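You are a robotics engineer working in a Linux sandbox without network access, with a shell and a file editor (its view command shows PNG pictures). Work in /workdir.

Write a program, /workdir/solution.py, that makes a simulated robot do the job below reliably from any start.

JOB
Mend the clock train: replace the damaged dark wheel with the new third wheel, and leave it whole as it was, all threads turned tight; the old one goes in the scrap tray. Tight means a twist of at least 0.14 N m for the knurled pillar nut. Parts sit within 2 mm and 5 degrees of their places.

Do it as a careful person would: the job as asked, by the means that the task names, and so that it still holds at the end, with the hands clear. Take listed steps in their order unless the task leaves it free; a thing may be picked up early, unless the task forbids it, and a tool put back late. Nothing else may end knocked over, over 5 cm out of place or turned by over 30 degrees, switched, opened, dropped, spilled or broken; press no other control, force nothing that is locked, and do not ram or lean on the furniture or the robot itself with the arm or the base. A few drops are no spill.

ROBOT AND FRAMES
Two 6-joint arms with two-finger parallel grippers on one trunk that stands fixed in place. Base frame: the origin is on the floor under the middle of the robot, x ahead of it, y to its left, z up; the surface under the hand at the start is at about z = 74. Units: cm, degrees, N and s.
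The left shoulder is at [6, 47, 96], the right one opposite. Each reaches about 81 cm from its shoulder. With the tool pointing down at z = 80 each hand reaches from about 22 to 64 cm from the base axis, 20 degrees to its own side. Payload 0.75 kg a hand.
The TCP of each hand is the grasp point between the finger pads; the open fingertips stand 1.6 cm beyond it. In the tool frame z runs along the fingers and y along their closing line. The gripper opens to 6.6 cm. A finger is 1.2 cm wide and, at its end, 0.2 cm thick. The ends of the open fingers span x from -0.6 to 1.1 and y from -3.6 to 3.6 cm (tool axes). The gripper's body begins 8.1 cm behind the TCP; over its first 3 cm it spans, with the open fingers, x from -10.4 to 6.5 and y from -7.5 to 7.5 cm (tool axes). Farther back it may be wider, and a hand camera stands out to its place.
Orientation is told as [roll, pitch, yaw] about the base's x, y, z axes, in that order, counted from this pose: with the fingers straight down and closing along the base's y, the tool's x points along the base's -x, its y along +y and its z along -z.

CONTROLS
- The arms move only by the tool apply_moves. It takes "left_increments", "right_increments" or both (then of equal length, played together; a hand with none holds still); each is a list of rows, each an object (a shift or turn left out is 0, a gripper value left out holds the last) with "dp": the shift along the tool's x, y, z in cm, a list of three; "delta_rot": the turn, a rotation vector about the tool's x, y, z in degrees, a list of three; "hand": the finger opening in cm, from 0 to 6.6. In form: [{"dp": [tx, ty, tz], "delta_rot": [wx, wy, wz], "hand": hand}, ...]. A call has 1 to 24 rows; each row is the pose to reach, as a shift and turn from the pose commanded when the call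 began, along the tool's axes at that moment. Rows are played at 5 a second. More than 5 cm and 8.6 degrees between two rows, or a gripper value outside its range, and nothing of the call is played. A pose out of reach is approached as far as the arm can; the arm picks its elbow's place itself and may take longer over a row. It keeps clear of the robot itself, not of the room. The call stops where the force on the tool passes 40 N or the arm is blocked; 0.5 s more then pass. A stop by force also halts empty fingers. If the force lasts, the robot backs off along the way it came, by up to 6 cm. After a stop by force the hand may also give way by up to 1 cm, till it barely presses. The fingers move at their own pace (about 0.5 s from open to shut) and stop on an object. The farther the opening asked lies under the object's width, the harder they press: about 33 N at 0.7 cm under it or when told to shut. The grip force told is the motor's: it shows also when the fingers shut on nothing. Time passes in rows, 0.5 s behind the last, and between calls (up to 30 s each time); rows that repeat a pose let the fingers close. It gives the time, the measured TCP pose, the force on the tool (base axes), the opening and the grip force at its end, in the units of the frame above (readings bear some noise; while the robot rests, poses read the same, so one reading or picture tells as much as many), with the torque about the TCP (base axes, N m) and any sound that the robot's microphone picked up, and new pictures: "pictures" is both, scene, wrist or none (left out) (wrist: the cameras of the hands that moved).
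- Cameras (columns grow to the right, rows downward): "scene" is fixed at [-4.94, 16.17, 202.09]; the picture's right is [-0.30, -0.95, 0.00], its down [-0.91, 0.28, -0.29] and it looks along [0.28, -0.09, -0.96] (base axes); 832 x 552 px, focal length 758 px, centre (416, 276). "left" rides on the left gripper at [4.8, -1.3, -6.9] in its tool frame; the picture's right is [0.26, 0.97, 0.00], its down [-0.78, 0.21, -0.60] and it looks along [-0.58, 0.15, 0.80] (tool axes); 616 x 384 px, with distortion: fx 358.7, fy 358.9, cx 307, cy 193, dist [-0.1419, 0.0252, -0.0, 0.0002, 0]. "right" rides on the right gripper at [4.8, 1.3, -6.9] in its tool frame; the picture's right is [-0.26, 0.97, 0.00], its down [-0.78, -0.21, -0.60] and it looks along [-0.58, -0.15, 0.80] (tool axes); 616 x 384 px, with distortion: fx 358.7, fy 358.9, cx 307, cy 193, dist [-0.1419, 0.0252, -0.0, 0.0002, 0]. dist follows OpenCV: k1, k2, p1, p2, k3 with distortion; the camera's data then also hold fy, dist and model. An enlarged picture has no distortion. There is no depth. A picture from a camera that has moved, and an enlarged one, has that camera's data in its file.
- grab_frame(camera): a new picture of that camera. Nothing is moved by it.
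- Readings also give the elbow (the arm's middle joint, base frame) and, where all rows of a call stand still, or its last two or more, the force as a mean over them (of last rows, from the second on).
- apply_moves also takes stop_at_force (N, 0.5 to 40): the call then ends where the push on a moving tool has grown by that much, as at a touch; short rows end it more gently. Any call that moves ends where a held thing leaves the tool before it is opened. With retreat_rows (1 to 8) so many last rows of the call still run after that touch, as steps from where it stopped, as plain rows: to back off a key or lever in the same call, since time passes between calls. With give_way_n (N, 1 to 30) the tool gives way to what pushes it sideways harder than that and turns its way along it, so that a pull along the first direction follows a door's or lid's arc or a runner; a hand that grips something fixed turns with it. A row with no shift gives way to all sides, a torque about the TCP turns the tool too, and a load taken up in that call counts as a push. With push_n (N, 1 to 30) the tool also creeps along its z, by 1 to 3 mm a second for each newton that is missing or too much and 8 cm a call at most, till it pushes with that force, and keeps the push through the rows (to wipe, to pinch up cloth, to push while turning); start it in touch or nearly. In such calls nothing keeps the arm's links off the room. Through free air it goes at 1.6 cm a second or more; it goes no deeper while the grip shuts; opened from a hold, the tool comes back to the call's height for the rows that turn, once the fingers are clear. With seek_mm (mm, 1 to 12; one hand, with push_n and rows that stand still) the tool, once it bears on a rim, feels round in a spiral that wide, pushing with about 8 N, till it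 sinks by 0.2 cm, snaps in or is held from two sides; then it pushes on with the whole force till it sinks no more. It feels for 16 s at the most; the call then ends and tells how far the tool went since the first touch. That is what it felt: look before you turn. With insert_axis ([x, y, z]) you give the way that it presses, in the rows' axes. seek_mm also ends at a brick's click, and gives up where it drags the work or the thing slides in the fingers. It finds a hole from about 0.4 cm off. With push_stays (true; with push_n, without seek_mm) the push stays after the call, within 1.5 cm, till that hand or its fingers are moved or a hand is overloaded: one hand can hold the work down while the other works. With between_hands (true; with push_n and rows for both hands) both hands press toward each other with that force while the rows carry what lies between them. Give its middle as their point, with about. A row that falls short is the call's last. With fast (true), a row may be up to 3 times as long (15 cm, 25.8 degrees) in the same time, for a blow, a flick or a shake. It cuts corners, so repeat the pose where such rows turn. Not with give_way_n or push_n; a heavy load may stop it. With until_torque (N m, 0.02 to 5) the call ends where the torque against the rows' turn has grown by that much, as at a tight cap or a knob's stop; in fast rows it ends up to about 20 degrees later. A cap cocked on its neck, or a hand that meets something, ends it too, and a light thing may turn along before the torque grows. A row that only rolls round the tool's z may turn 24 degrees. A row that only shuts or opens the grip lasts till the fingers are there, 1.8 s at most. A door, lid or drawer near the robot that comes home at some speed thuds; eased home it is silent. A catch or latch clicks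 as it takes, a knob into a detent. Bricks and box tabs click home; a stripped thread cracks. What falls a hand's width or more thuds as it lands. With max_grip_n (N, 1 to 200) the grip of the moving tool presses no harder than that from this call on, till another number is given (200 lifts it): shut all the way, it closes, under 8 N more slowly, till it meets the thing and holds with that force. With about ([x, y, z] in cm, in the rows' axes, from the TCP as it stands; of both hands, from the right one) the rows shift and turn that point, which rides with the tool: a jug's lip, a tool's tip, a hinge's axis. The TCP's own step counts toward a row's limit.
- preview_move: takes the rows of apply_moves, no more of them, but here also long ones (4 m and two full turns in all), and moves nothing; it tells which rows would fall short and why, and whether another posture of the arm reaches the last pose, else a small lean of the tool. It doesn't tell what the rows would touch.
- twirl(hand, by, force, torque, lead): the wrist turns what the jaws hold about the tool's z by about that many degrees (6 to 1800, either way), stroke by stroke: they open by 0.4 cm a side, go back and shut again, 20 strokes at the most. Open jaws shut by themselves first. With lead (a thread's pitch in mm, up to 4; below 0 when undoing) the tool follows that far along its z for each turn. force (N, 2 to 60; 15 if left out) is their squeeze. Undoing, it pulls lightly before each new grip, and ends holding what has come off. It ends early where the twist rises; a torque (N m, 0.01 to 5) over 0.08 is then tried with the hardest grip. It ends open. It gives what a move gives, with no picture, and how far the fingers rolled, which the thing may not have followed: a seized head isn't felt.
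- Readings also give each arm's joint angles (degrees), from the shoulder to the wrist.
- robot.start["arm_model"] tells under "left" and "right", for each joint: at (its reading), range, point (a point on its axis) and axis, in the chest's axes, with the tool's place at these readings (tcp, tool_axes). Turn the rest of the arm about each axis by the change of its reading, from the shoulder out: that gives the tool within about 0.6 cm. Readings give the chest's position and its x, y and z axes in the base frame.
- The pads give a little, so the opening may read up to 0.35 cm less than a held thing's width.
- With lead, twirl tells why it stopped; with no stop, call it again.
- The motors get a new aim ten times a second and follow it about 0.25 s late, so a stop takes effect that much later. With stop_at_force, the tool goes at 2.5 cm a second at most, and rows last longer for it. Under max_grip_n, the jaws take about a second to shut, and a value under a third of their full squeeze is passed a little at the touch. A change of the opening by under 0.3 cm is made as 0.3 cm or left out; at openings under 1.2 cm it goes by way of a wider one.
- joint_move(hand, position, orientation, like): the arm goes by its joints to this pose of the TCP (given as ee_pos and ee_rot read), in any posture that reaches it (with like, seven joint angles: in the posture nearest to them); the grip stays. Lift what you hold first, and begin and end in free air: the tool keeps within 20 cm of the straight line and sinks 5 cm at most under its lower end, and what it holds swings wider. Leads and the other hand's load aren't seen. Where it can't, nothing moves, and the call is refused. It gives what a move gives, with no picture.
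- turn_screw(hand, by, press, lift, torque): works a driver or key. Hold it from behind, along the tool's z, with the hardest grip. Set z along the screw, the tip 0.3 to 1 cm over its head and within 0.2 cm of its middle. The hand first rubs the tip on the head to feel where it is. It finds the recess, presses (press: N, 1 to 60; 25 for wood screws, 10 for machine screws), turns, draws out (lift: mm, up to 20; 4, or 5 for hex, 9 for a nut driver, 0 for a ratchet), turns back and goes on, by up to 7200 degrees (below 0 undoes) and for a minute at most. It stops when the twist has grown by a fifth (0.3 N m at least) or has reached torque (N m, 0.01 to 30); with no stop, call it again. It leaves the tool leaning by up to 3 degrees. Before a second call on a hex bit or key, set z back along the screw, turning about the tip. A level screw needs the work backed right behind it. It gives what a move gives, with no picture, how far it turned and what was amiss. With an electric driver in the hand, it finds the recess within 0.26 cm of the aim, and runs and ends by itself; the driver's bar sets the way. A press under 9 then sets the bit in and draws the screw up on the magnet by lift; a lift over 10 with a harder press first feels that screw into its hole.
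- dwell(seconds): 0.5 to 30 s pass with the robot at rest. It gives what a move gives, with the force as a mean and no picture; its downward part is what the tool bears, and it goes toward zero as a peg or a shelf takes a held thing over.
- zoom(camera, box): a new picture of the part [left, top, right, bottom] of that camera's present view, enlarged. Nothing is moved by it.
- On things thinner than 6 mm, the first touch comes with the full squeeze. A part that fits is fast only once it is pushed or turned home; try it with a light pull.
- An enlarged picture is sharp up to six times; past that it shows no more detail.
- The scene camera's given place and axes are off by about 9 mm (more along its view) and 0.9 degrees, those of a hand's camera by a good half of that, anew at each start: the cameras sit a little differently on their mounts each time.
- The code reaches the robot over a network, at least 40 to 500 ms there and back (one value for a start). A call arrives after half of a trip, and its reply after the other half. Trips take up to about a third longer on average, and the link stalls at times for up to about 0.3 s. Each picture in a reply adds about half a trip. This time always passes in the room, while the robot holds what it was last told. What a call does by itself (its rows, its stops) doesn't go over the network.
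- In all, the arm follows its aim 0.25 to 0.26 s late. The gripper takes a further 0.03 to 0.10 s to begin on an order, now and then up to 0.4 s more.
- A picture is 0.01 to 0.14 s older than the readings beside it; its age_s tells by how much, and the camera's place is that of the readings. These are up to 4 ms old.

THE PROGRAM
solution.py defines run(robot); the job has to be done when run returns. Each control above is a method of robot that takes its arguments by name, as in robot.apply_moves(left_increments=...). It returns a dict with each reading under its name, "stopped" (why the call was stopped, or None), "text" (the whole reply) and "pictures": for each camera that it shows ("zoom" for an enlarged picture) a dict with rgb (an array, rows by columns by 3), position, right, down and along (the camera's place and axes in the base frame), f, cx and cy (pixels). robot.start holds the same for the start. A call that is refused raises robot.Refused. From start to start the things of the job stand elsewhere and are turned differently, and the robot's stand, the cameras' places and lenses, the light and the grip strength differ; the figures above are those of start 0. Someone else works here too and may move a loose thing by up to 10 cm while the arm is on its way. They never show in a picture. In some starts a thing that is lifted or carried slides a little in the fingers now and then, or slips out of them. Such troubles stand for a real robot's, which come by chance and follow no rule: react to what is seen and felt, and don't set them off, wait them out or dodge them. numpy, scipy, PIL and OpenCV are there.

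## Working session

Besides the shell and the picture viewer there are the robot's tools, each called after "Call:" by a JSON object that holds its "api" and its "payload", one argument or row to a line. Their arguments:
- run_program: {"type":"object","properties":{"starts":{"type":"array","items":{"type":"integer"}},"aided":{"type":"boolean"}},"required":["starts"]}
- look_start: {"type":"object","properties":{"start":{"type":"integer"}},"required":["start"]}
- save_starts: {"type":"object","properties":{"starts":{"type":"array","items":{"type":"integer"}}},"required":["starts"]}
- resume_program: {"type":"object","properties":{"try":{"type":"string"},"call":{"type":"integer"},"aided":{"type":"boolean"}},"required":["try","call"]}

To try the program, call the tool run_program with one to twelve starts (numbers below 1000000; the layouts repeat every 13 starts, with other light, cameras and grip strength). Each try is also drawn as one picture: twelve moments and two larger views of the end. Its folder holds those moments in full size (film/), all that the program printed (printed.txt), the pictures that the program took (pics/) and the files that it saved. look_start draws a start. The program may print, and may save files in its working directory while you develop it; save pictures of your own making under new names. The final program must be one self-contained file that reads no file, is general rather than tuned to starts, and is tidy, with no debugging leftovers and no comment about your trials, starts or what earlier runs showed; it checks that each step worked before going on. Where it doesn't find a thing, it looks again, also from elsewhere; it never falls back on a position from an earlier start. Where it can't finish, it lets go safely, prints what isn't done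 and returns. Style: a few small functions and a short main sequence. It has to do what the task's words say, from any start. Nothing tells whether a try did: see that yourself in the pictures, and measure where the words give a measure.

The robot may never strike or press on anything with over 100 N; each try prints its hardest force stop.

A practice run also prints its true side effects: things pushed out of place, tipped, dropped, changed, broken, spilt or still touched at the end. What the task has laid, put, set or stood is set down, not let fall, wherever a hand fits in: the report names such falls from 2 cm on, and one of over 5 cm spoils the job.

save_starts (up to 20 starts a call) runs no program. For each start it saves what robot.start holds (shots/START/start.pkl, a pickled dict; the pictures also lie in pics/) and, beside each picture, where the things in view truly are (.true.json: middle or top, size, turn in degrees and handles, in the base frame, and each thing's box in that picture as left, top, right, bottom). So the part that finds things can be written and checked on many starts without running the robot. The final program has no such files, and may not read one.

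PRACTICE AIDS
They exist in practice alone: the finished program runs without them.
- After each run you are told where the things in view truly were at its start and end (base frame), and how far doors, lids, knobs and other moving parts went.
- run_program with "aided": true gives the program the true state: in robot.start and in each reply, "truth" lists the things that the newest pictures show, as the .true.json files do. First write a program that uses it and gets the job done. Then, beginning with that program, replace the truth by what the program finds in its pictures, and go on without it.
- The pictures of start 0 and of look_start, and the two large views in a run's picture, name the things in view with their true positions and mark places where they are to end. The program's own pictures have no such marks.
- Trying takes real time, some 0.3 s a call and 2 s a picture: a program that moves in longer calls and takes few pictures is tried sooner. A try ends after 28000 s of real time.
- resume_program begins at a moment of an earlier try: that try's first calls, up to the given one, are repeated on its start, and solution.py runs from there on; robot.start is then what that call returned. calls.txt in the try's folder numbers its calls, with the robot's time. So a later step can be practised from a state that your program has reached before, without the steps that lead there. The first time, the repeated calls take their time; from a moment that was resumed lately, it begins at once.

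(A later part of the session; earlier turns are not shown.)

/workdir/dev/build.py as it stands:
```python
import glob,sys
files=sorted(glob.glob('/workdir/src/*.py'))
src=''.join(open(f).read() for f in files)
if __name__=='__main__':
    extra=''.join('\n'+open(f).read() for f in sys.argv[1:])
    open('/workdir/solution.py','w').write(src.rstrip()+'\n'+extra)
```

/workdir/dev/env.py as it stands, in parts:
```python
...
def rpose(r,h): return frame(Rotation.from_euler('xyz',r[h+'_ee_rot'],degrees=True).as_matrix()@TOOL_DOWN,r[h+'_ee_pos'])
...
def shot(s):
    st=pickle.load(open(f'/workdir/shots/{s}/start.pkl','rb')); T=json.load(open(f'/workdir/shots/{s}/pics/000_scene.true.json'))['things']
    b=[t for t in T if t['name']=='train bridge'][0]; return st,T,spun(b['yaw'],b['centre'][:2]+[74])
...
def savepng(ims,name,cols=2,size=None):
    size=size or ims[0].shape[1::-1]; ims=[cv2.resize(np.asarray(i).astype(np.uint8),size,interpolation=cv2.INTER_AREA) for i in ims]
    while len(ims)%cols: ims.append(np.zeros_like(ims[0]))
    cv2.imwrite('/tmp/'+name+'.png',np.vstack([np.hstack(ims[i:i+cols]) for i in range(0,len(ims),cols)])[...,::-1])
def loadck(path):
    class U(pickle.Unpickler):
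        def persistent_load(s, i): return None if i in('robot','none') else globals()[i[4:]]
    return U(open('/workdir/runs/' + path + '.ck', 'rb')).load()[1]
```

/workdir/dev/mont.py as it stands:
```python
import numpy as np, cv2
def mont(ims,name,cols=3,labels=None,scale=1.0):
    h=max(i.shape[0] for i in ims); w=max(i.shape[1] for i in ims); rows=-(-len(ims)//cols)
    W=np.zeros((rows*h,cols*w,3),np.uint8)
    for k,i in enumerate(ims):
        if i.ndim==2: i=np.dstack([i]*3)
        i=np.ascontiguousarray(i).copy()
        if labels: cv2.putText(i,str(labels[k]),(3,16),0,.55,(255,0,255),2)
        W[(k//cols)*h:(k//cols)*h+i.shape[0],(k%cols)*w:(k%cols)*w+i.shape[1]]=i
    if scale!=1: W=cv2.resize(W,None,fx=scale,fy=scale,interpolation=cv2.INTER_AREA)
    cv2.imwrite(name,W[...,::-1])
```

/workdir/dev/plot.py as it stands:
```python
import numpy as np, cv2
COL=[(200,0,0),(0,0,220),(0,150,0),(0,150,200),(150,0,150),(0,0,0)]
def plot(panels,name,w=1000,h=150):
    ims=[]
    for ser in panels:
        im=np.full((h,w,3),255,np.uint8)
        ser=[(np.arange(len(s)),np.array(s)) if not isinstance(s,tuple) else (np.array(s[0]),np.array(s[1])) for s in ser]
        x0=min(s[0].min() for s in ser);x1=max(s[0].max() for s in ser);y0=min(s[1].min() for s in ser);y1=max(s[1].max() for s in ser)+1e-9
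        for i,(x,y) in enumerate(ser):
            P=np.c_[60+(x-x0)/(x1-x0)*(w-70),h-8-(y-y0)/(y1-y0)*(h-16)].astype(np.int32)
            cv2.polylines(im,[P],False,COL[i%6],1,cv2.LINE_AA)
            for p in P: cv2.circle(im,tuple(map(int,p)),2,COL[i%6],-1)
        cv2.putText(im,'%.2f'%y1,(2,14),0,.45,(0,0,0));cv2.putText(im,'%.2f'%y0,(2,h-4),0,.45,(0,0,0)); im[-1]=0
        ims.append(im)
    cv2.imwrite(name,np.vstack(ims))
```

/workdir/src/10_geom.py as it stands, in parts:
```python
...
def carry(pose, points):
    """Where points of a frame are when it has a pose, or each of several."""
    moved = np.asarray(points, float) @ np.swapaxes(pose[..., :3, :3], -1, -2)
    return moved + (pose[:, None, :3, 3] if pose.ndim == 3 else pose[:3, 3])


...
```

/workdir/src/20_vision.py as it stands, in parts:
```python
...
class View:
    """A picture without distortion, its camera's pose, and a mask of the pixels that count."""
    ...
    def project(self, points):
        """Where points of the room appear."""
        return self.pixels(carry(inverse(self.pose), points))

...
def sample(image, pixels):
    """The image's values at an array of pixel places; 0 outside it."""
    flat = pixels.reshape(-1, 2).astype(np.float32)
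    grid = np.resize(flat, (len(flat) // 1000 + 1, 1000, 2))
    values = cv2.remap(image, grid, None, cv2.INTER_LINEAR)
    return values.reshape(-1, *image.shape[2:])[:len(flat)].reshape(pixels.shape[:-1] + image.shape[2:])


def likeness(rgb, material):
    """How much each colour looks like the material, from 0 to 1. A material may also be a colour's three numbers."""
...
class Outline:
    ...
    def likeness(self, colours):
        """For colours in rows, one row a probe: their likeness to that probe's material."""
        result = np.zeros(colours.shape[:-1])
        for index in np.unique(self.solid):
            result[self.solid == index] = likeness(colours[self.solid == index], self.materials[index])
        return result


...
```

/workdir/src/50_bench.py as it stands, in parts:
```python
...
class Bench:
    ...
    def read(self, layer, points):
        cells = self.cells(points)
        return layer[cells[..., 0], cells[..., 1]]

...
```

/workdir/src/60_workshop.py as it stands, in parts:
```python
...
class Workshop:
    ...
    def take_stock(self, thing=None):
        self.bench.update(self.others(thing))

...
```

View /tmp/a.png

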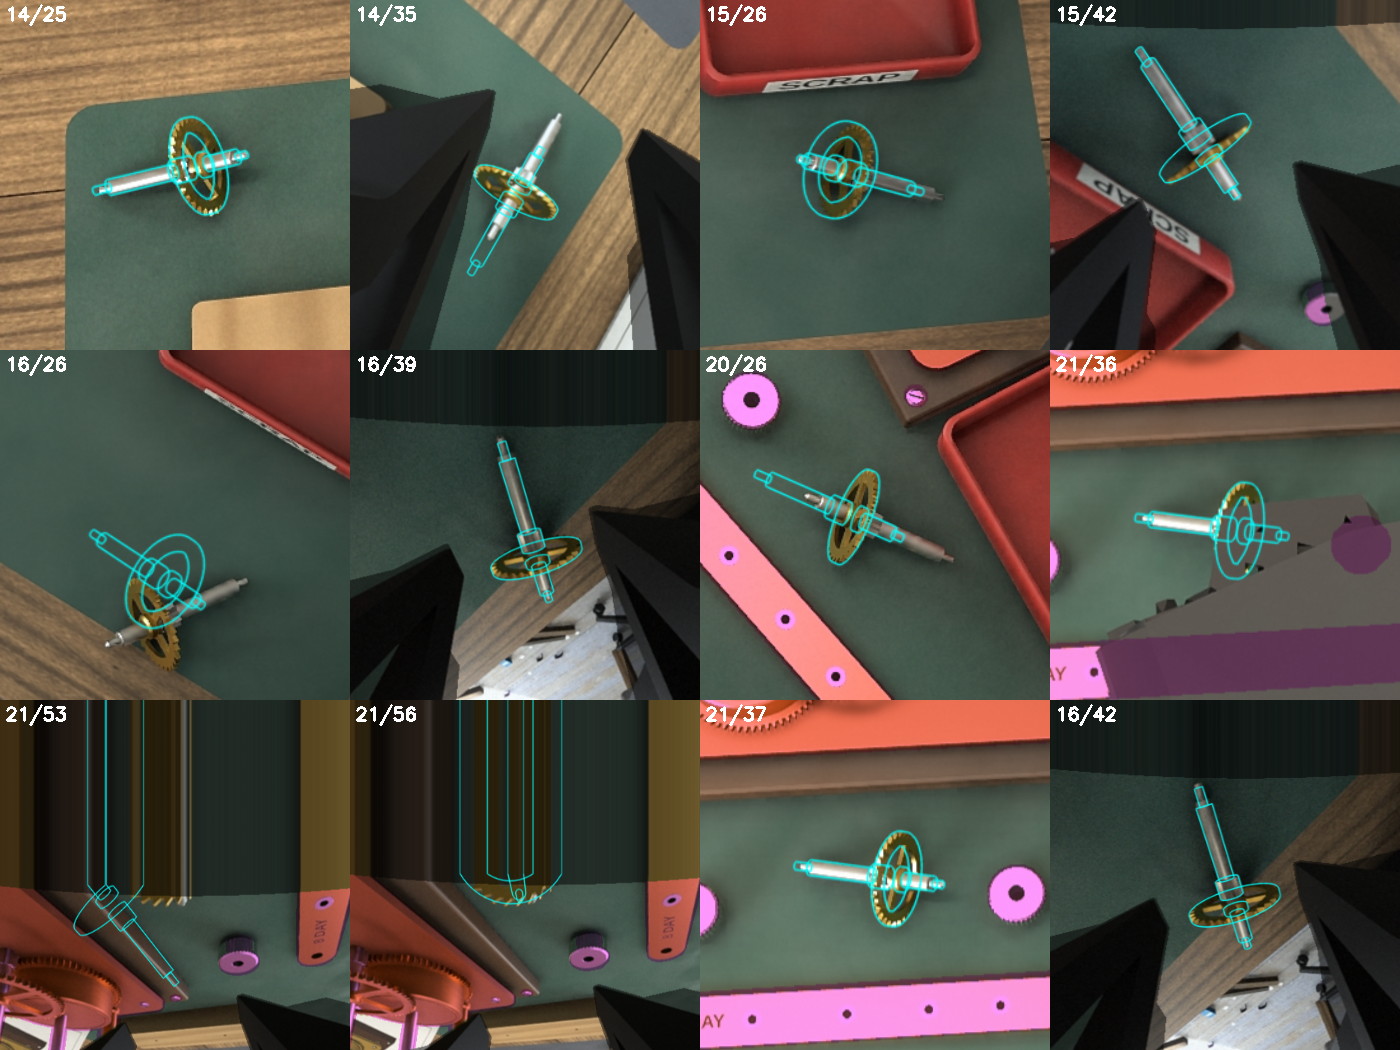

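```bash
cd /workdir && cat runs/024_start18/log.txt | cut -c1-170; echo; sed -n '/== take_out train/,$p' runs/024_start24/log.txt | cut -c1-170; echo;  sed -n '/== fit new/,$p' runs/024_start23/log.txt | cut -c1-170; echo; sed -n '/== fit second/,$p' runs/024_start22/log.txt | cut -c1-190 | tail -32
```

```text
  spot k1 movement True [37.13 -7.58 71.73] az 90 tilt 1 sup 0.65 n 569 cpu 0.7
  spot k2 scrap tray True [ 34.06 -28.08  74.21] az 90 tilt 2 sup 0.82 n 202 cpu 0.2
  mount left True [ 0.06 -0.59  0.03  0.62 -0.07 -0.64] sup 0.78
  sight k3 l t 16.6 True [-1.42 -1.22  0.03 -0.4   1.72  6.89] sup 0.74 n 354 sd [0.07 0.1  0.07]
  mount right True [-0.14 -0.06  0.29 -0.42  0.01  0.46] sup 0.92
  sight k4 r t 27.1 True [-1.54 -1.9   0.13 -0.87  2.23 -2.88] sup 0.79 n 339 sd [0.11 0.08 0.04]
  spot k5 new wheel True [32.35 21.83 75.79] az 29 tilt 61 sup 0.81 n 101 cpu 0.4
== take_out first pillar nut t 32.8 12:26
Stopped: the first pillar nut cannot be taken from where it is. Not done: take out the first pillar nut, take out the second pillar nut, take out the train bridge, take o

== take_out train bridge t 230.1 12:33
  sight k12 l t 239.5 True [ 0.23  0.07  0.02  0.24 -0.29 -0.05] sup 0.64 n 273 sd [0.02 0.03 0.03]
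  settle True [-0.11  0.01 -0.06] [ 0.18  0.15 -0.33] dt 0.9
  sight k13 l t 249.0 True [ 0.01 -0.01 -0.   -0.01 -0.02 -0.03] sup 0.82 n 133 sd [0.06 0.1  0.03]
  gauge True [ 0.02 -0.    0.03 -0.2   4.43 -0.54] at [ 0.3  -0.    1.26] sup 1.00 n 67 tilt 4.8 err(tool) [ 0.01 -0.02 -0.08] tilt 5
Stopped: there is no place to lay the train bridge. Not done: take out the train bridge, take out the escape wheel, scrap the damaged wheel, fit the new wheel, fit the es
  sight k14 l t 254.1 True [-0.11  0.07  0.07 -0.06 -0.03  0.  ] sup 0.74 n 94 sd [0.09 0.1  0.13]
  gauge True [ 0.    0.   -0.    0.   -0.03 -0.05] at [0.3  0.   1.26] sup 1.00 n 67 tilt 0.4 err(tool) [-0.03  0.04 -0.  ] tilt 0

== fit new wheel t 380.2 12:41
  sight k29 r t 389.8 True [-0.01 -0.01 -0.02 -0.03  0.09  0.13] sup 0.83 n 36 sd [0.12 0.06 0.08]
  spot k30 new wheel True [51.94  1.36 76.07] az 45 tilt 56 sup 0.63 n 131 cpu 0.4
  settle True [ 0.01 -0.01  0.06] [-0.39 -0.43  0.37] dt 0.9
  sight k31 r t 398.4 True [ 0.    0.    0.01 -0.04  0.    0.07] sup 0.86 n 38 sd [0.11 0.06 0.07]
  gauge True [-0.04  0.02 -0.12  0.03  8.04  0.27] at [1.8  0.02 1.03] sup 0.56 n 14 tilt 64.3 err(tool) [-0.03  0.08 -0.16] tilt 58
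Stopped: there is no place to lay the new wheel. Not done: fit the new wheel, fit the escape wheel, fit the train bridge, fit the second pillar nut, fit the first pillar 
   >> stopped in row 5 (right hand): the held thing left the tool
   stay [-0.   -0.1   0.01] dt 0.9 F [-1.  -0.6 -1.4]

   stroke t 563.3 turns 5.03 rise 0.10 before -0.16 after 0.03 [-0.02  0.15] F [1.7 1.4 0.2] Tz 0.09 2.06 16.6 0.02>0.01
  settle True [0.01 0.04 0.  ] [ 0.11 -0.    0.26] dt 0.0
   stroke t 574.3 turns 5.92 rise 0.02 before 0.00 after 0.06 [ 0.02 -0.03] F [ 1.6  1.8 -0.3] Tz 0.05 2.09 19.9 0.00>0.00
  settle True [0.04 0.1  0.05] [ 0.18 -0.19 -0.24] dt 0.0
   >> stopped in row 5 (right hand): the torque grew by the amount asked
   stay [-0.01  0.    0.  ] dt 0.8 F [ 2.9  1.5 -0.5]
   stroke t 581.9 turns 6.11 rise 0.00 before 0.05 after 0.15 [ 0.07 -0.08] F [ 2.9  1.5 -0.5] Tz -0.04 2.06 19.4 -0.04>-0.02
  settle True [-0.04  0.16  0.18] [ 0.06 -0.24  0.21] dt 0.0
   stroke t 591.7 turns 6.23 rise 0.00 before 0.18 after 0.22 [-0.05 -0.15] F [ 0.2  1.  -0.3] Tz 0.1 2.09 20.5 -0.01>-0.01
   tighten False 0.19665 T [0.07 0.02 0.1 ] axial 0.10 (41.6, -19.9, 82.7, -79.0, 0) (41.6, -19.9, 82.7, -89.0, 0)
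  settle True [ 0.04 -0.08  0.04] [0.27 0.14 0.15] dt 0.9
   >> stopped in row 3 (right hand): the torque grew by the amount asked
   stay [-0.  0. -0.] dt 0.9 F [0.8 1.3 0.1]
   stroke t 597.6 turns 6.29 rise 0.00 before 0.04 after 0.01 [0.02 0.09] F [0.8 1.3 0.1] Tz -0.07 2.06 19.9 0.02>0.00
  settle True [-0.11  0.04  0.05] [-0.14 -0.18  0.16] dt 0.8
   stroke t 607.2 turns 6.41 rise 0.00 before 0.05 after -0.01 [-0.1  -0.07] F [ 0.4  0.7 -2.2] Tz 0.12 2.06 20.7 -0.01>-0.01
   tighten False 0.19665 T [-0.01  0.02  0.12] axial 0.12 (41.6, -19.9, 82.7, -91.0, 0) (41.6, -19.9, 82.7, -92.0, 0)
  settle True [ 0.09 -0.18 -0.02] [-0.01  0.06  0.06] dt 0.8
   >> stopped in row 4 (right hand): the torque grew by the amount asked
   stay [-0.01  0.    0.  ] dt 0.8 F [1.2 1.6 0.6]
   stroke t 613.4 turns 6.48 rise 0.00 before -0.02 after -0.02 [0.04 0.19] F [1.2 1.6 0.6] Tz 0.07 2.09 20.6 -0.00>-0.00
  settle True [ 0.04  0.06 -0.02] [ 0.24 -0.07  0.15] dt 0.0
   stroke t 622.4 turns 6.61 rise 0.00 before -0.02 after 0.04 [ 0.05 -0.05] F [-1.2  0.9 -0.3] Tz 0.08 2.06 20.9 -0.02>-0.01
   tighten False 0.19665 T [ 0.04 -0.02  0.08] axial 0.08 (41.6, -19.9, 82.7, -92.0, 0) (41.6, -19.9, 82.7, -93.0, 0)
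  settle True [0.03 0.14 0.05] [ 0.09 -0.21 -0.24] dt 0.0
   >> stopped in row 4 (right hand): the torque grew by the amount asked
   stay [ 0.   -0.   -0.01] dt 0.8 F [1.5 1.7 0.6]
   stroke t 627.1 turns 6.67 rise 0.00 before 0.05 after 0.04 [ 0.07 -0.13] F [1.5 1.7 0.6] Tz 0.07 2.06 19.6 0.02>0.01
  settle True [-0.1  -0.06  0.03] [-0.07  0.26  0.16] dt 0.0
   stroke t 636.1 turns 6.80 rise 0.00 before 0.03 after 0.10 [-0.12  0.03] F [-1.3  0.9 -0.1] Tz 0.04 2.06 20.9 0.00>0.00
   tighten False 0.19665 T [-0.06  0.07  0.04] axial 0.04 (41.6, -19.9, 82.7, -93.0, 0) (41.6, -19.9, 82.7, -94.0, 0)
Stopped: the second pillar nut does not turn tight. Not done: fit the second pillar nut, fit the first pillar nut.
```

```bash
cd /workdir && grep -h -B2 "tighten" runs/024_start{13,19,25}/log.txt runs/022*/log.txt | grep -v "^--" | grep -v stay | cut -c1-170 | head -40; ls runs | grep 017; grep -v "^  \(sight\|spot\|mount\|settle\)" runs/017*/printed.txt | cut -c1-120 | head -70
```

```text
   stroke t 590.3 turns 6.30 rise 0.00 before 0.06 after 0.02 [-0.02 -0.  ] F [ 1.5  2.1 -0.4] Tz -0.09 2.04 31.5 -0.03>-0.02
   tighten True 0.24 T [ 0.02 -0.1  -0.09] axial -0.09 (38.5, -4.7, 82.7, -24.0, 0) (38.5, -4.7, 82.7, -28.0, 0)
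  settle True [ 0.01 -0.02  0.09] [0.13 0.06 0.3 ] dt 0.8
   stroke t 725.5 turns 6.28 rise 0.00 before 0.09 after 0.20 [ 0.02 -0.01] F [ 1.8 -2.   0.1] Tz 0.15 2.06 31.3 0.00>0.00
   tighten False 0.24 T [0.05 0.03 0.15] axial 0.15 (38.5, 12.7, 82.7, -24.0, 0) (38.5, 12.7, 82.7, -30.0, 0)
   stroke t 737.8 turns 6.47 rise 0.00 before 0.05 after 0.04 [ 0.   -0.09] F [ 2.9 -1.3  0.7] Tz 0.02 2.04 30.5 -0.01>-0.00
   tighten True 0.24 T [0.11 0.06 0.02] axial 0.02 (38.5, 12.7, 82.7, -30.0, 0) (38.5, 12.7, 82.7, -30.0, 0)
   stroke t 614.6 turns 6.26 rise 0.00 before -0.04 after -0.02 [-0.07  0.02] F [-1.1 -0.4 -1. ] Tz 0.06 2.06 24.5 -0.02>-0.01
   tighten True 0.2261 T [-0.07  0.03  0.06] axial 0.06 (38.5, -4.7, 82.7, -21.0, 0) (38.5, -4.7, 82.7, -26.0, 0)
   stroke t 753.7 turns 6.20 rise 0.00 before -0.10 after -0.11 [-0.1   0.06] F [-0.2 -0.2 -0.6] Tz 0.03 2.06 24.2 -0.03>-0.02
   tighten True 0.22325 T [-0.14 -0.11  0.03] axial 0.03 (38.5, 12.7, 82.7, -19.0, 0) (38.5, 12.7, 82.7, -23.0, 0)
   stroke t 687.1 turns 6.18 rise 0.00 before -0.09 after -0.08 [-0.06 -0.1 ] F [ 3.7  5.1 -0.4] Tz 0.03 2.04 33.3 -0.03>-0.02
   tighten True 0.24 T [-0.26  0.12  0.03] axial 0.03 (38.5, -4.7, 82.7, -27.0, 0) (38.5, -4.7, 82.7, -29.0, 0)
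   stroke t 832.5 turns 6.58 rise 0.00 before -0.07 after -0.02 [ 0.17 -0.04] F [ 0.2 -1.9  0.7] Tz 0.05 2.04 32.5 -0.01>-0.00
   tighten True 0.24 T [ 0.11 -0.11  0.05] axial 0.05 (38.5, 12.7, 82.7, -125.0, 0) (38.5, 12.7, 82.7, -128.0, 0)
   stroke t 440.1 turns 6.09 rise 0.00 before 0.08 after 0.08 [-0.06 -0.  ] F [ 1.2 -3.1  1.8] Tz 0.18 2.06 21.6 0.01>0.01
   stroke t 441.5 turns 6.10 rise 0.00 before 0.08 after 0.08 [-0.07 -0.01] F [ 2.2 -3.  -0.6] Tz 0.32 2.07 21.8 0.02>0.01
   tighten True [(38.5, 12.7, 82.7, -25.0, 0), (38.5, -4.7, 82.7, -90.0, 0)]
   stroke t 559.9 turns 6.82 rise 0.00 before -0.00 after -0.00 [-0.16 -0.  ] F [ 4.7  3.1 -0.6] Tz 0.06 2.08 33.1 0.03>0.02
   stroke t 561.1 turns 6.83 rise 0.00 before -0.00 after 0.01 [-0.14 -0.02] F [ 6.4  5.1 -7.9] Tz -0.07 2.06 32.6 0.03>0.02
   tighten True [(57.4, -4.1, 82.7, -123.0, 0), (45.1, -16.4, 82.7, -135.0, 0)]
017_start7
lean 0 (np.float64(10.261164600046357), np.float64(330.26116460004636)) 164.96448086041286 (-135.0, 82.7)
start (-135.0, 82.7)
   step 2 [np.float64(-0.13), np.float64(-0.14), np.float64(-0.12), np.float64(-0.11), np.float64(-0.1), np.float64(-0.0
   step 6 [np.float64(-0.05), np.float64(-0.04), np.float64(-0.1), np.float64(-0.12), np.float64(-0.04), np.float64(-0.0
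gap 2.0 (-78.0, 82.7)
   step -7 [np.float64(0.07), np.float64(0.09), np.float64(0.08), np.float64(0.06)] sq 4.8 gap 2.16 F [-3.4 -1.4  0. ] T
   step -7 [np.float64(0.01), np.float64(0.06), np.float64(0.14), np.float64(0.09)] sq 8.2 gap 2.16 F [-3.5 -3.5  0.1] T
   step -7 [np.float64(0.1), np.float64(0.1), np.float64(0.14)] sq 7.0 gap 2.11 F [ 2.2  0.1 -1.6] T [ 0.03 -0.01  0.14]
gap 1.9 (-132.0, 82.7)
   step -7 [np.float64(0.11), np.float64(0.07), np.float64(0.19), np.float64(0.18)] sq 11.4 gap 2.11 F [2.1 3.  0. ] T [
   step -7 [np.float64(0.15), np.float64(0.11), np.float64(0.05), np.float64(0.16)] sq 10.7 gap 2.11 F [ 2.4  2.4 -1.7] 
   step -7 [np.float64(0.12), np.float64(0.1), np.float64(0.12)] sq 11.4 gap 2.11 F [-1.9 -3.2  1.1] T [-0.04  0.02  0.1
gap 1.7 (-138.0, 82.7)
   step -7 [np.float64(0.1), np.float64(0.15), np.float64(0.08), np.float64(0.23)] sq 17.9 gap 2.08 F [ 1.   2.4 -2.4] T
   step -7 [np.float64(0.21), np.float64(0.21), np.float64(0.17), np.float64(0.15)] sq 17.7 gap 2.08 F [-2.4 -1.3 -0.7] 
   step -7 [np.float64(0.27), np.float64(0.17), np.float64(0.17)] sq 18.6 gap 2.11 F [ 1.7 -0.6  2.3] T [ 0.01 -0.02  0.
gap 0 (-144.0, 82.7)
   step -7 [np.float64(0.36), np.float64(0.32), np.float64(0.19), np.float64(0.14)] sq 30.4 gap 2.08 F [ 0.   0.3 -4.1] 
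   step -7 [np.float64(0.28), np.float64(0.41), np.float64(0.42), np.float64(0.25)] sq 30.2 gap 2.05 F [-8.4 -4.6  8.8] 
   step -7 [np.float64(0.34), np.float64(0.21), np.float64(0.06)] sq 30.0 gap 1.86 F [-11.3  -5.5   8.1] T [ 0.15 -0.03 
lean 23 (np.float64(112.87778485176992), np.float64(232.87778485176992)) 180.20824254312893 (-135.0, 82.7)
start (-135.0, 82.7)
   step 2 [np.float64(-0.16), np.float64(-0.13), np.float64(-0.13), np.float64(-0.08), np.float64(-0.12), np.float64(-0.
   step 6 [np.float64(-0.02), np.float64(-0.06), np.float64(-0.07), np.float64(-0.03), np.float64(-0.06), np.float64(-0.
gap 2.0 (-81.0, 82.7)
   step -7 [np.float64(0.06), np.float64(0.04), np.float64(0.03), np.float64(0.1)] sq 6.4 gap 2.11 F [ 5.8  4.8 -3.2] T 
   step -7 [np.float64(0.06), np.float64(0.05), np.float64(0.11), np.float64(0.12)] sq 7.2 gap 2.13 F [-4.9 -5.4 -0.3] T
   step -7 [np.float64(0.13), np.float64(0.1), np.float64(0.06)] sq 6.1 gap 2.13 F [-5.4 -6.5  1.4] T [0.05 0.02 0.06] s
gap 1.9 (-133.0, 82.7)
   step -7 [np.float64(0.09), np.float64(0.05), np.float64(0.14), np.float64(0.22)] sq 10.8 gap 2.11 F [5.1 3.4 0. ] T [
   step -7 [np.float64(0.12), np.float64(0.12), np.float64(0.08), np.float64(0.04)] sq 11.0 gap 2.08 F [-3.6 -4.1  1. ] 
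   step -7 [np.float64(0.13), np.float64(0.12), np.float64(0.12)] sq 12.1 gap 2.13 F [-5.7 -6.1  1.3] T [0.03 0.01 0.12]
gap 1.7 (-140.0, 82.7)
   step -7 [np.float64(0.32), np.float64(0.3), np.float64(0.24), np.float64(0.02)] sq 18.0 gap 2.08 F [-6.4 -5.2  9.2] T
   step -7 [np.float64(0.08), np.float64(0.21), np.float64(0.14), np.float64(0.13)] sq 18.7 gap 2.11 F [-5.1 -5.   1. ] 
   step -7 [np.float64(0.18), np.float64(0.26), np.float64(0.23)] sq 19.0 gap 2.11 F [-4.4 -6.5  1. ] T [-0.01 -0.01  0.
gap 0 (-147.0, 82.7)
   step -7 [np.float64(0.16), np.float64(0.41), np.float64(0.45), np.float64(0.46)] sq 30.2 gap 2.05 F [-7.7 -8.4 11.1] 
   step -7 [np.float64(0.34), np.float64(0.4), np.float64(0.13), np.float64(0.24)] sq 30.0 gap 2.05 F [-13.4 -11.9   6.4
   step -7 [np.float64(0.19), np.float64(0.29), np.float64(0.0)] sq 29.6 gap 1.94 F [-14.8 -11.4   6.5] T [-0.02  0.03  
```

```bash
cd /workdir && cat > /tmp/a.py <<'E'
exec(open('/workdir/dev/env.py').read())
ims=[]
def show(w):
    b=w.bench; im=np.dstack([np.clip(b.rough*20,0,255),np.clip(b.room*30,0,255)+60*b.mat,np.clip(b.known*20,0,255)]).clip(0,255)
    return cv2.resize(im[::-1,::-1][60:340,80:480].astype(np.uint8),(600,420),interpolation=cv2.INTER_NEAREST)
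import os
print(sorted(os.listdir('runs/024_start18/pics'))[:14])
for s,ck in ((24,'take_out1'),(23,'scrap4'),(14,'fit5')):
    w=loadck(f'024_start{s}/{ck}'); w.take_stock(); ims.append(show(w))
p=[x for x in sorted(glob.glob('runs/024_start18/pics/*scene*.png'))][-1]; im=cv2.imread(p)[...,::-1]; ims+=[im,np.dstack([likeness(im.astype(np.float32),'mat')*255]*3),np.dstack([likeness(im.astype(np.float32),'paper')*255]*3)]
savepng(ims,'a',cols=2,size=(600,420))
E
python3 /tmp/a.py
```

```text
['000_left.json', '000_left.png', '000_right.json', '000_right.png', '000_scene.json', '000_scene.png', '003_scene.json', '003_scene.png', '004_scene.json', '004_scene.png', '005_zoom.json', '005_zoom.png', '006_scene.json', '006_scene.png']
```

View /tmp/a.png

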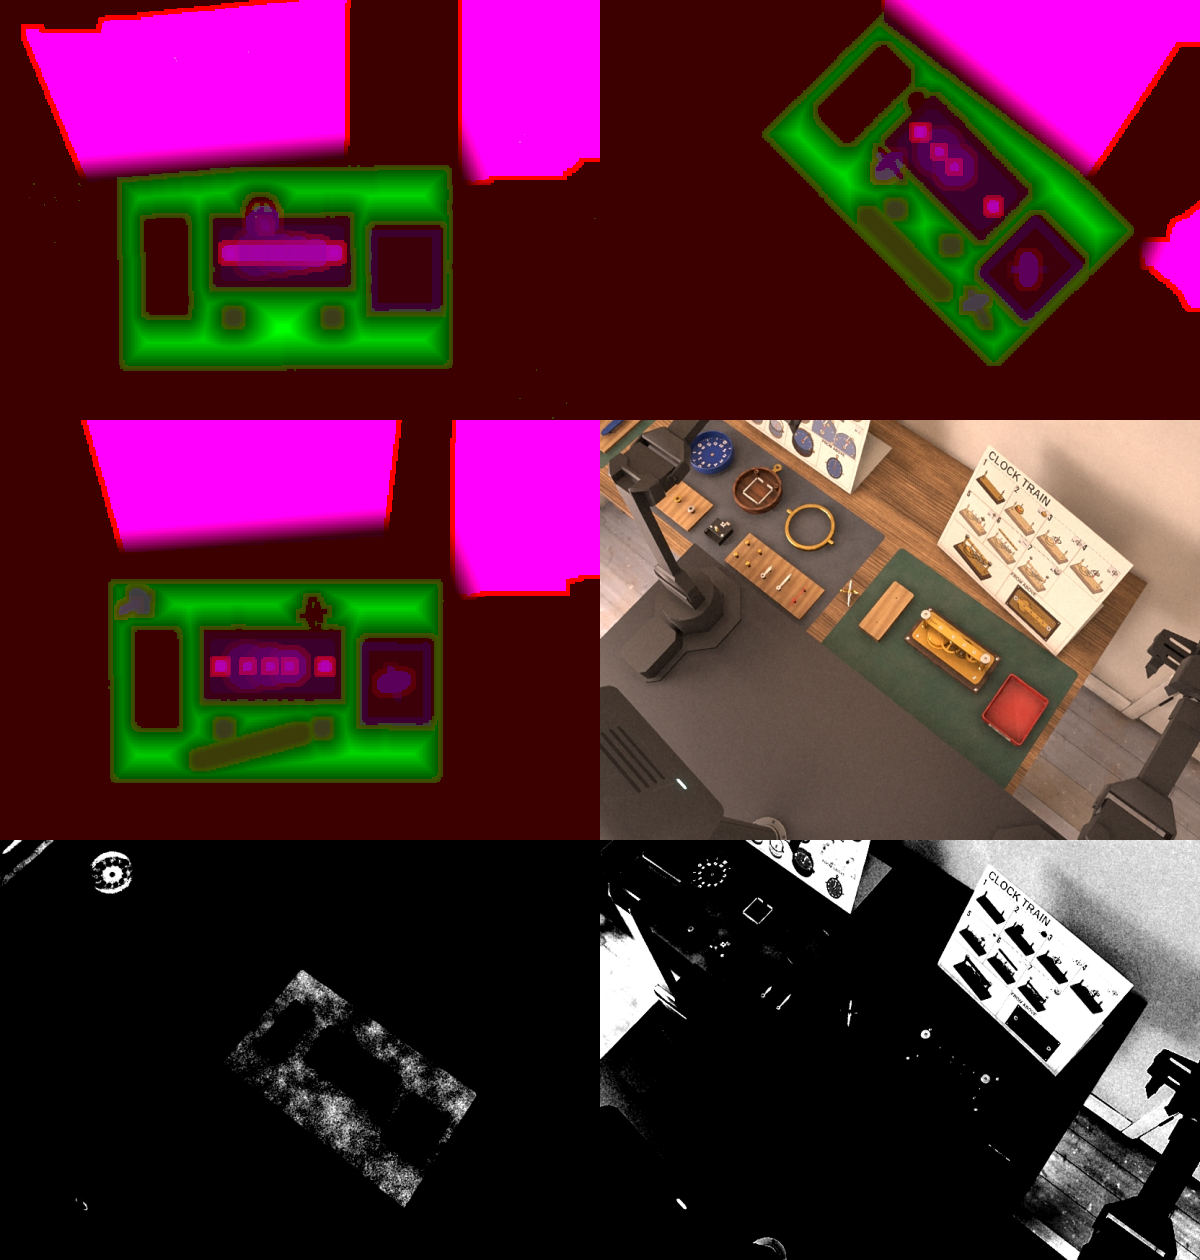

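Call:
{"api": "save_starts", "payload": {
  "starts": [100,101,102,103,104,105,106,107,108,109,110,111,112,113,114,115,116,117,118,119]
}}

```text
shots/100: start.pkl, pics/000_scene.true.json, pics/000_right.true.json, pics/000_left.true.json
shots/101: start.pkl, pics/000_scene.true.json, pics/000_right.true.json, pics/000_left.true.json
shots/102: start.pkl, pics/000_scene.true.json, pics/000_right.true.json, pics/000_left.true.json
shots/103: start.pkl, pics/000_scene.true.json, pics/000_right.true.json, pics/000_left.true.json
shots/104: start.pkl, pics/000_scene.true.json, pics/000_right.true.json, pics/000_left.true.json
shots/105: start.pkl, pics/000_scene.true.json, pics/000_right.true.json, pics/000_left.true.json
shots/106: start.pkl, pics/000_scene.true.json, pics/000_right.true.json, pics/000_left.true.json
shots/107: start.pkl, pics/000_scene.true.json, pics/000_right.true.json, pics/000_left.true.json
shots/108: start.pkl, pics/000_scene.true.json, pics/000_right.true.json, pics/000_left.true.json
shots/109: start.pkl, pics/000_scene.true.json, pics/000_right.true.json, pics/000_left.true.json
shots/110: start.pkl, pics/000_scene.true.json, pics/000_right.true.json, pics/000_left.true.json
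shots/111: start.pkl, pics/000_scene.true.json, pics/000_right.true.json, pics/000_left.true.json
shots/112: start.pkl, pics/000_scene.true.json, pics/000_right.true.json, pics/000_left.true.json
shots/113: start.pkl, pics/000_scene.true.json, pics/000_right.true.json, pics/000_left.true.json
shots/114: start.pkl, pics/000_scene.true.json, pics/000_right.true.json, pics/000_left.true.json
shots/115: start.pkl, pics/000_scene.true.json, pics/000_right.true.json, pics/000_left.true.json
shots/116: start.pkl, pics/000_scene.true.json, pics/000_right.true.json, pics/000_left.true.json
shots/117: start.pkl, pics/000_scene.true.json, pics/000_right.true.json, pics/000_left.true.json
shots/118: start.pkl, pics/000_scene.true.json, pics/000_right.true.json, pics/000_left.true.json
shots/119: start.pkl, pics/000_scene.true.json, pics/000_right.true.json, pics/000_left.true.json
```

Call:
{"api": "save_starts", "payload": {
  "starts": [120,121,122,123,124,125,126,127,128,129,130,131,132,133,134,135,136,137,138,139]
}}

```text
shots/120: start.pkl, pics/000_scene.true.json, pics/000_right.true.json, pics/000_left.true.json
shots/121: start.pkl, pics/000_scene.true.json, pics/000_right.true.json, pics/000_left.true.json
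shots/122: start.pkl, pics/000_scene.true.json, pics/000_right.true.json, pics/000_left.true.json
shots/123: start.pkl, pics/000_scene.true.json, pics/000_right.true.json, pics/000_left.true.json
shots/124: start.pkl, pics/000_scene.true.json, pics/000_right.true.json, pics/000_left.true.json
shots/125: start.pkl, pics/000_scene.true.json, pics/000_right.true.json, pics/000_left.true.json
shots/126: start.pkl, pics/000_scene.true.json, pics/000_right.true.json, pics/000_left.true.json
shots/127: start.pkl, pics/000_scene.true.json, pics/000_right.true.json, pics/000_left.true.json
shots/128: start.pkl, pics/000_scene.true.json, pics/000_right.true.json, pics/000_left.true.json
shots/129: start.pkl, pics/000_scene.true.json, pics/000_right.true.json, pics/000_left.true.json
shots/130: start.pkl, pics/000_scene.true.json, pics/000_right.true.json, pics/000_left.true.json
shots/131: start.pkl, pics/000_scene.true.json, pics/000_right.true.json, pics/000_left.true.json
shots/132: start.pkl, pics/000_scene.true.json, pics/000_right.true.json, pics/000_left.true.json
shots/133: start.pkl, pics/000_scene.true.json, pics/000_right.true.json, pics/000_left.true.json
shots/134: start.pkl, pics/000_scene.true.json, pics/000_right.true.json, pics/000_left.true.json
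shots/135: start.pkl, pics/000_scene.true.json, pics/000_right.true.json, pics/000_left.true.json
shots/136: start.pkl, pics/000_scene.true.json, pics/000_right.true.json, pics/000_left.true.json
shots/137: start.pkl, pics/000_scene.true.json, pics/000_right.true.json, pics/000_left.true.json
shots/138: start.pkl, pics/000_scene.true.json, pics/000_right.true.json, pics/000_left.true.json
shots/139: start.pkl, pics/000_scene.true.json, pics/000_right.true.json, pics/000_left.true.json
```

Call:
{"api": "save_starts", "payload": {
  "starts": [13,14,15,16,17,18,19,20,21,22,23,24,25,140,141,142,143,144,145,146]
}}

```text
shots/13: start.pkl, pics/000_scene.true.json, pics/000_right.true.json, pics/000_left.true.json
shots/14: start.pkl, pics/000_scene.true.json, pics/000_right.true.json, pics/000_left.true.json
shots/15: start.pkl, pics/000_scene.true.json, pics/000_right.true.json, pics/000_left.true.json
shots/16: start.pkl, pics/000_scene.true.json, pics/000_right.true.json, pics/000_left.true.json
shots/17: start.pkl, pics/000_scene.true.json, pics/000_right.true.json, pics/000_left.true.json
shots/18: start.pkl, pics/000_scene.true.json, pics/000_right.true.json, pics/000_left.true.json
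shots/19: start.pkl, pics/000_scene.true.json, pics/000_right.true.json, pics/000_left.true.json
shots/20: start.pkl, pics/000_scene.true.json, pics/000_right.true.json, pics/000_left.true.json
shots/21: start.pkl, pics/000_scene.true.json, pics/000_right.true.json, pics/000_left.true.json
shots/22: start.pkl, pics/000_scene.true.json, pics/000_right.true.json, pics/000_left.true.json
shots/23: start.pkl, pics/000_scene.true.json, pics/000_right.true.json, pics/000_left.true.json
shots/24: start.pkl, pics/000_scene.true.json, pics/000_right.true.json, pics/000_left.true.json
shots/25: start.pkl, pics/000_scene.true.json, pics/000_right.true.json, pics/000_left.true.json
shots/140: start.pkl, pics/000_scene.true.json, pics/000_right.true.json, pics/000_left.true.json
shots/141: start.pkl, pics/000_scene.true.json, pics/000_right.true.json, pics/000_left.true.json
shots/142: start.pkl, pics/000_scene.true.json, pics/000_right.true.json, pics/000_left.true.json
shots/143: start.pkl, pics/000_scene.true.json, pics/000_right.true.json, pics/000_left.true.json
shots/144: start.pkl, pics/000_scene.true.json, pics/000_right.true.json, pics/000_left.true.json
shots/145: start.pkl, pics/000_scene.true.json, pics/000_right.true.json, pics/000_left.true.json
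shots/146: start.pkl, pics/000_scene.true.json, pics/000_right.true.json, pics/000_left.true.json
```

```bash
cd /workdir && cat > /tmp/wb.py <<'E'
exec(open('/workdir/dev/env.py').read())
S=list(range(26))+list(range(100,147)); R={}
def chroma(c):
    l=np.log(np.asarray(c,float)+4); return np.stack([l[...,0]-l[...,1],l[...,1]-l[...,2]],-1)
rows=[]
for s in S:
    st,T,M=shot(s); row=[s]
    # mat: ring around movement
    ring=np.array([(x,y,0) for x in np.linspace(-11,11,12) for y in (-8,-10,7.5)]+[(12.5,y,0) for y in range(-5,6)])
    v=View(st['pictures']['scene']); mat=np.median(sample(v.rgb,v.project(carry(M,ring))),0)
    body=np.median(sample(v.rgb,v.project(np.array([(x,y,85) for x in np.linspace(2,12,6) for y in np.linspace(-25,25,12)]))),0)
    row+=[*chroma(mat),mat[1],*chroma(body),body[1]]
    for side in ('left','right'):
        h=View(st['pictures'][side]); P=rpose(st,side)
        pts=np.array([(x,sd*(3.3+y),z) for x in (.6,1) for y in (.4,.7) for z in (-1,-1.5,-2,-2.5) for sd in(-1,1)])
        f=np.median(sample(h.rgb,h.project(carry(P,pts))),0); row+=[*chroma(f),f[1]]
    rows.append(row)
A=np.array(rows); np.save('/tmp/wb.npy',A)
names='matW matY matG bodyW bodyY bodyG lW lY lG rW rY rG'.split()
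for i,n in enumerate(names): c=A[:,i+1]; print(n,np.percentile(c,[0,5,50,95,100]),int(A[c.argmin(),0]),int(A[c.argmax(),0]))
print('mat-body',np.percentile(A[:,1]-A[:,4],[0,5,50,95,100]),np.percentile(A[:,2]-A[:,5],[0,5,50,95,100]))
print('l-body',np.percentile(A[:,7]-A[:,4],[0,5,50,95,100]),np.percentile(A[:,8]-A[:,5],[0,5,50,95,100]))
ext=[int(A[f(A[:,i]),0]) for i in (1,2,3) for f in (np.argmin,np.argmax)]; print(ext)
ims=[]
for s in ext:
    st=shot(s)[0]; ims+=[st['pictures'][c]['rgb'] for c in ('scene','left','right')]
savepng(ims,'a',cols=3,size=(400,250))
E
python3 /tmp/wb.py
```

```text
matW [-0.26 -0.23 -0.19  0.04  0.18] 117 7
matY [0.04 0.08 0.14 0.22 0.36] 126 111
matG [52.09 53.93 69.27 80.85 94.72] 140 106
bodyW [-0.03 -0.    0.02  0.06  0.2 ] 137 18
bodyY [-0.03 -0.02  0.02  0.07  0.13] 113 18
bodyG [  0.     0.    50.01  74.57 116.68] 2 6
lW [-0.12 -0.04  0.03  0.09  0.13] 105 2
lY [-0.07 -0.02  0.05  0.1   0.52] 21 2
lG [18.09 23.   35.78 50.38 59.32] 146 122
rW [-0.08 -0.03  0.03  0.1   0.25] 103 108
rY [-0.02 -0.01  0.04  0.1   0.16] 112 108
rG [20.94 28.09 40.27 57.61 65.96] 132 12
mat-body [-0.27 -0.25 -0.2  -0.04  0.16] [0.04 0.08 0.12 0.19 0.36]
l-body [-0.2  -0.07  0.02  0.08  0.13] [-0.13 -0.05  0.02  0.1   0.52]
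[117, 7, 126, 111, 140, 106]
```

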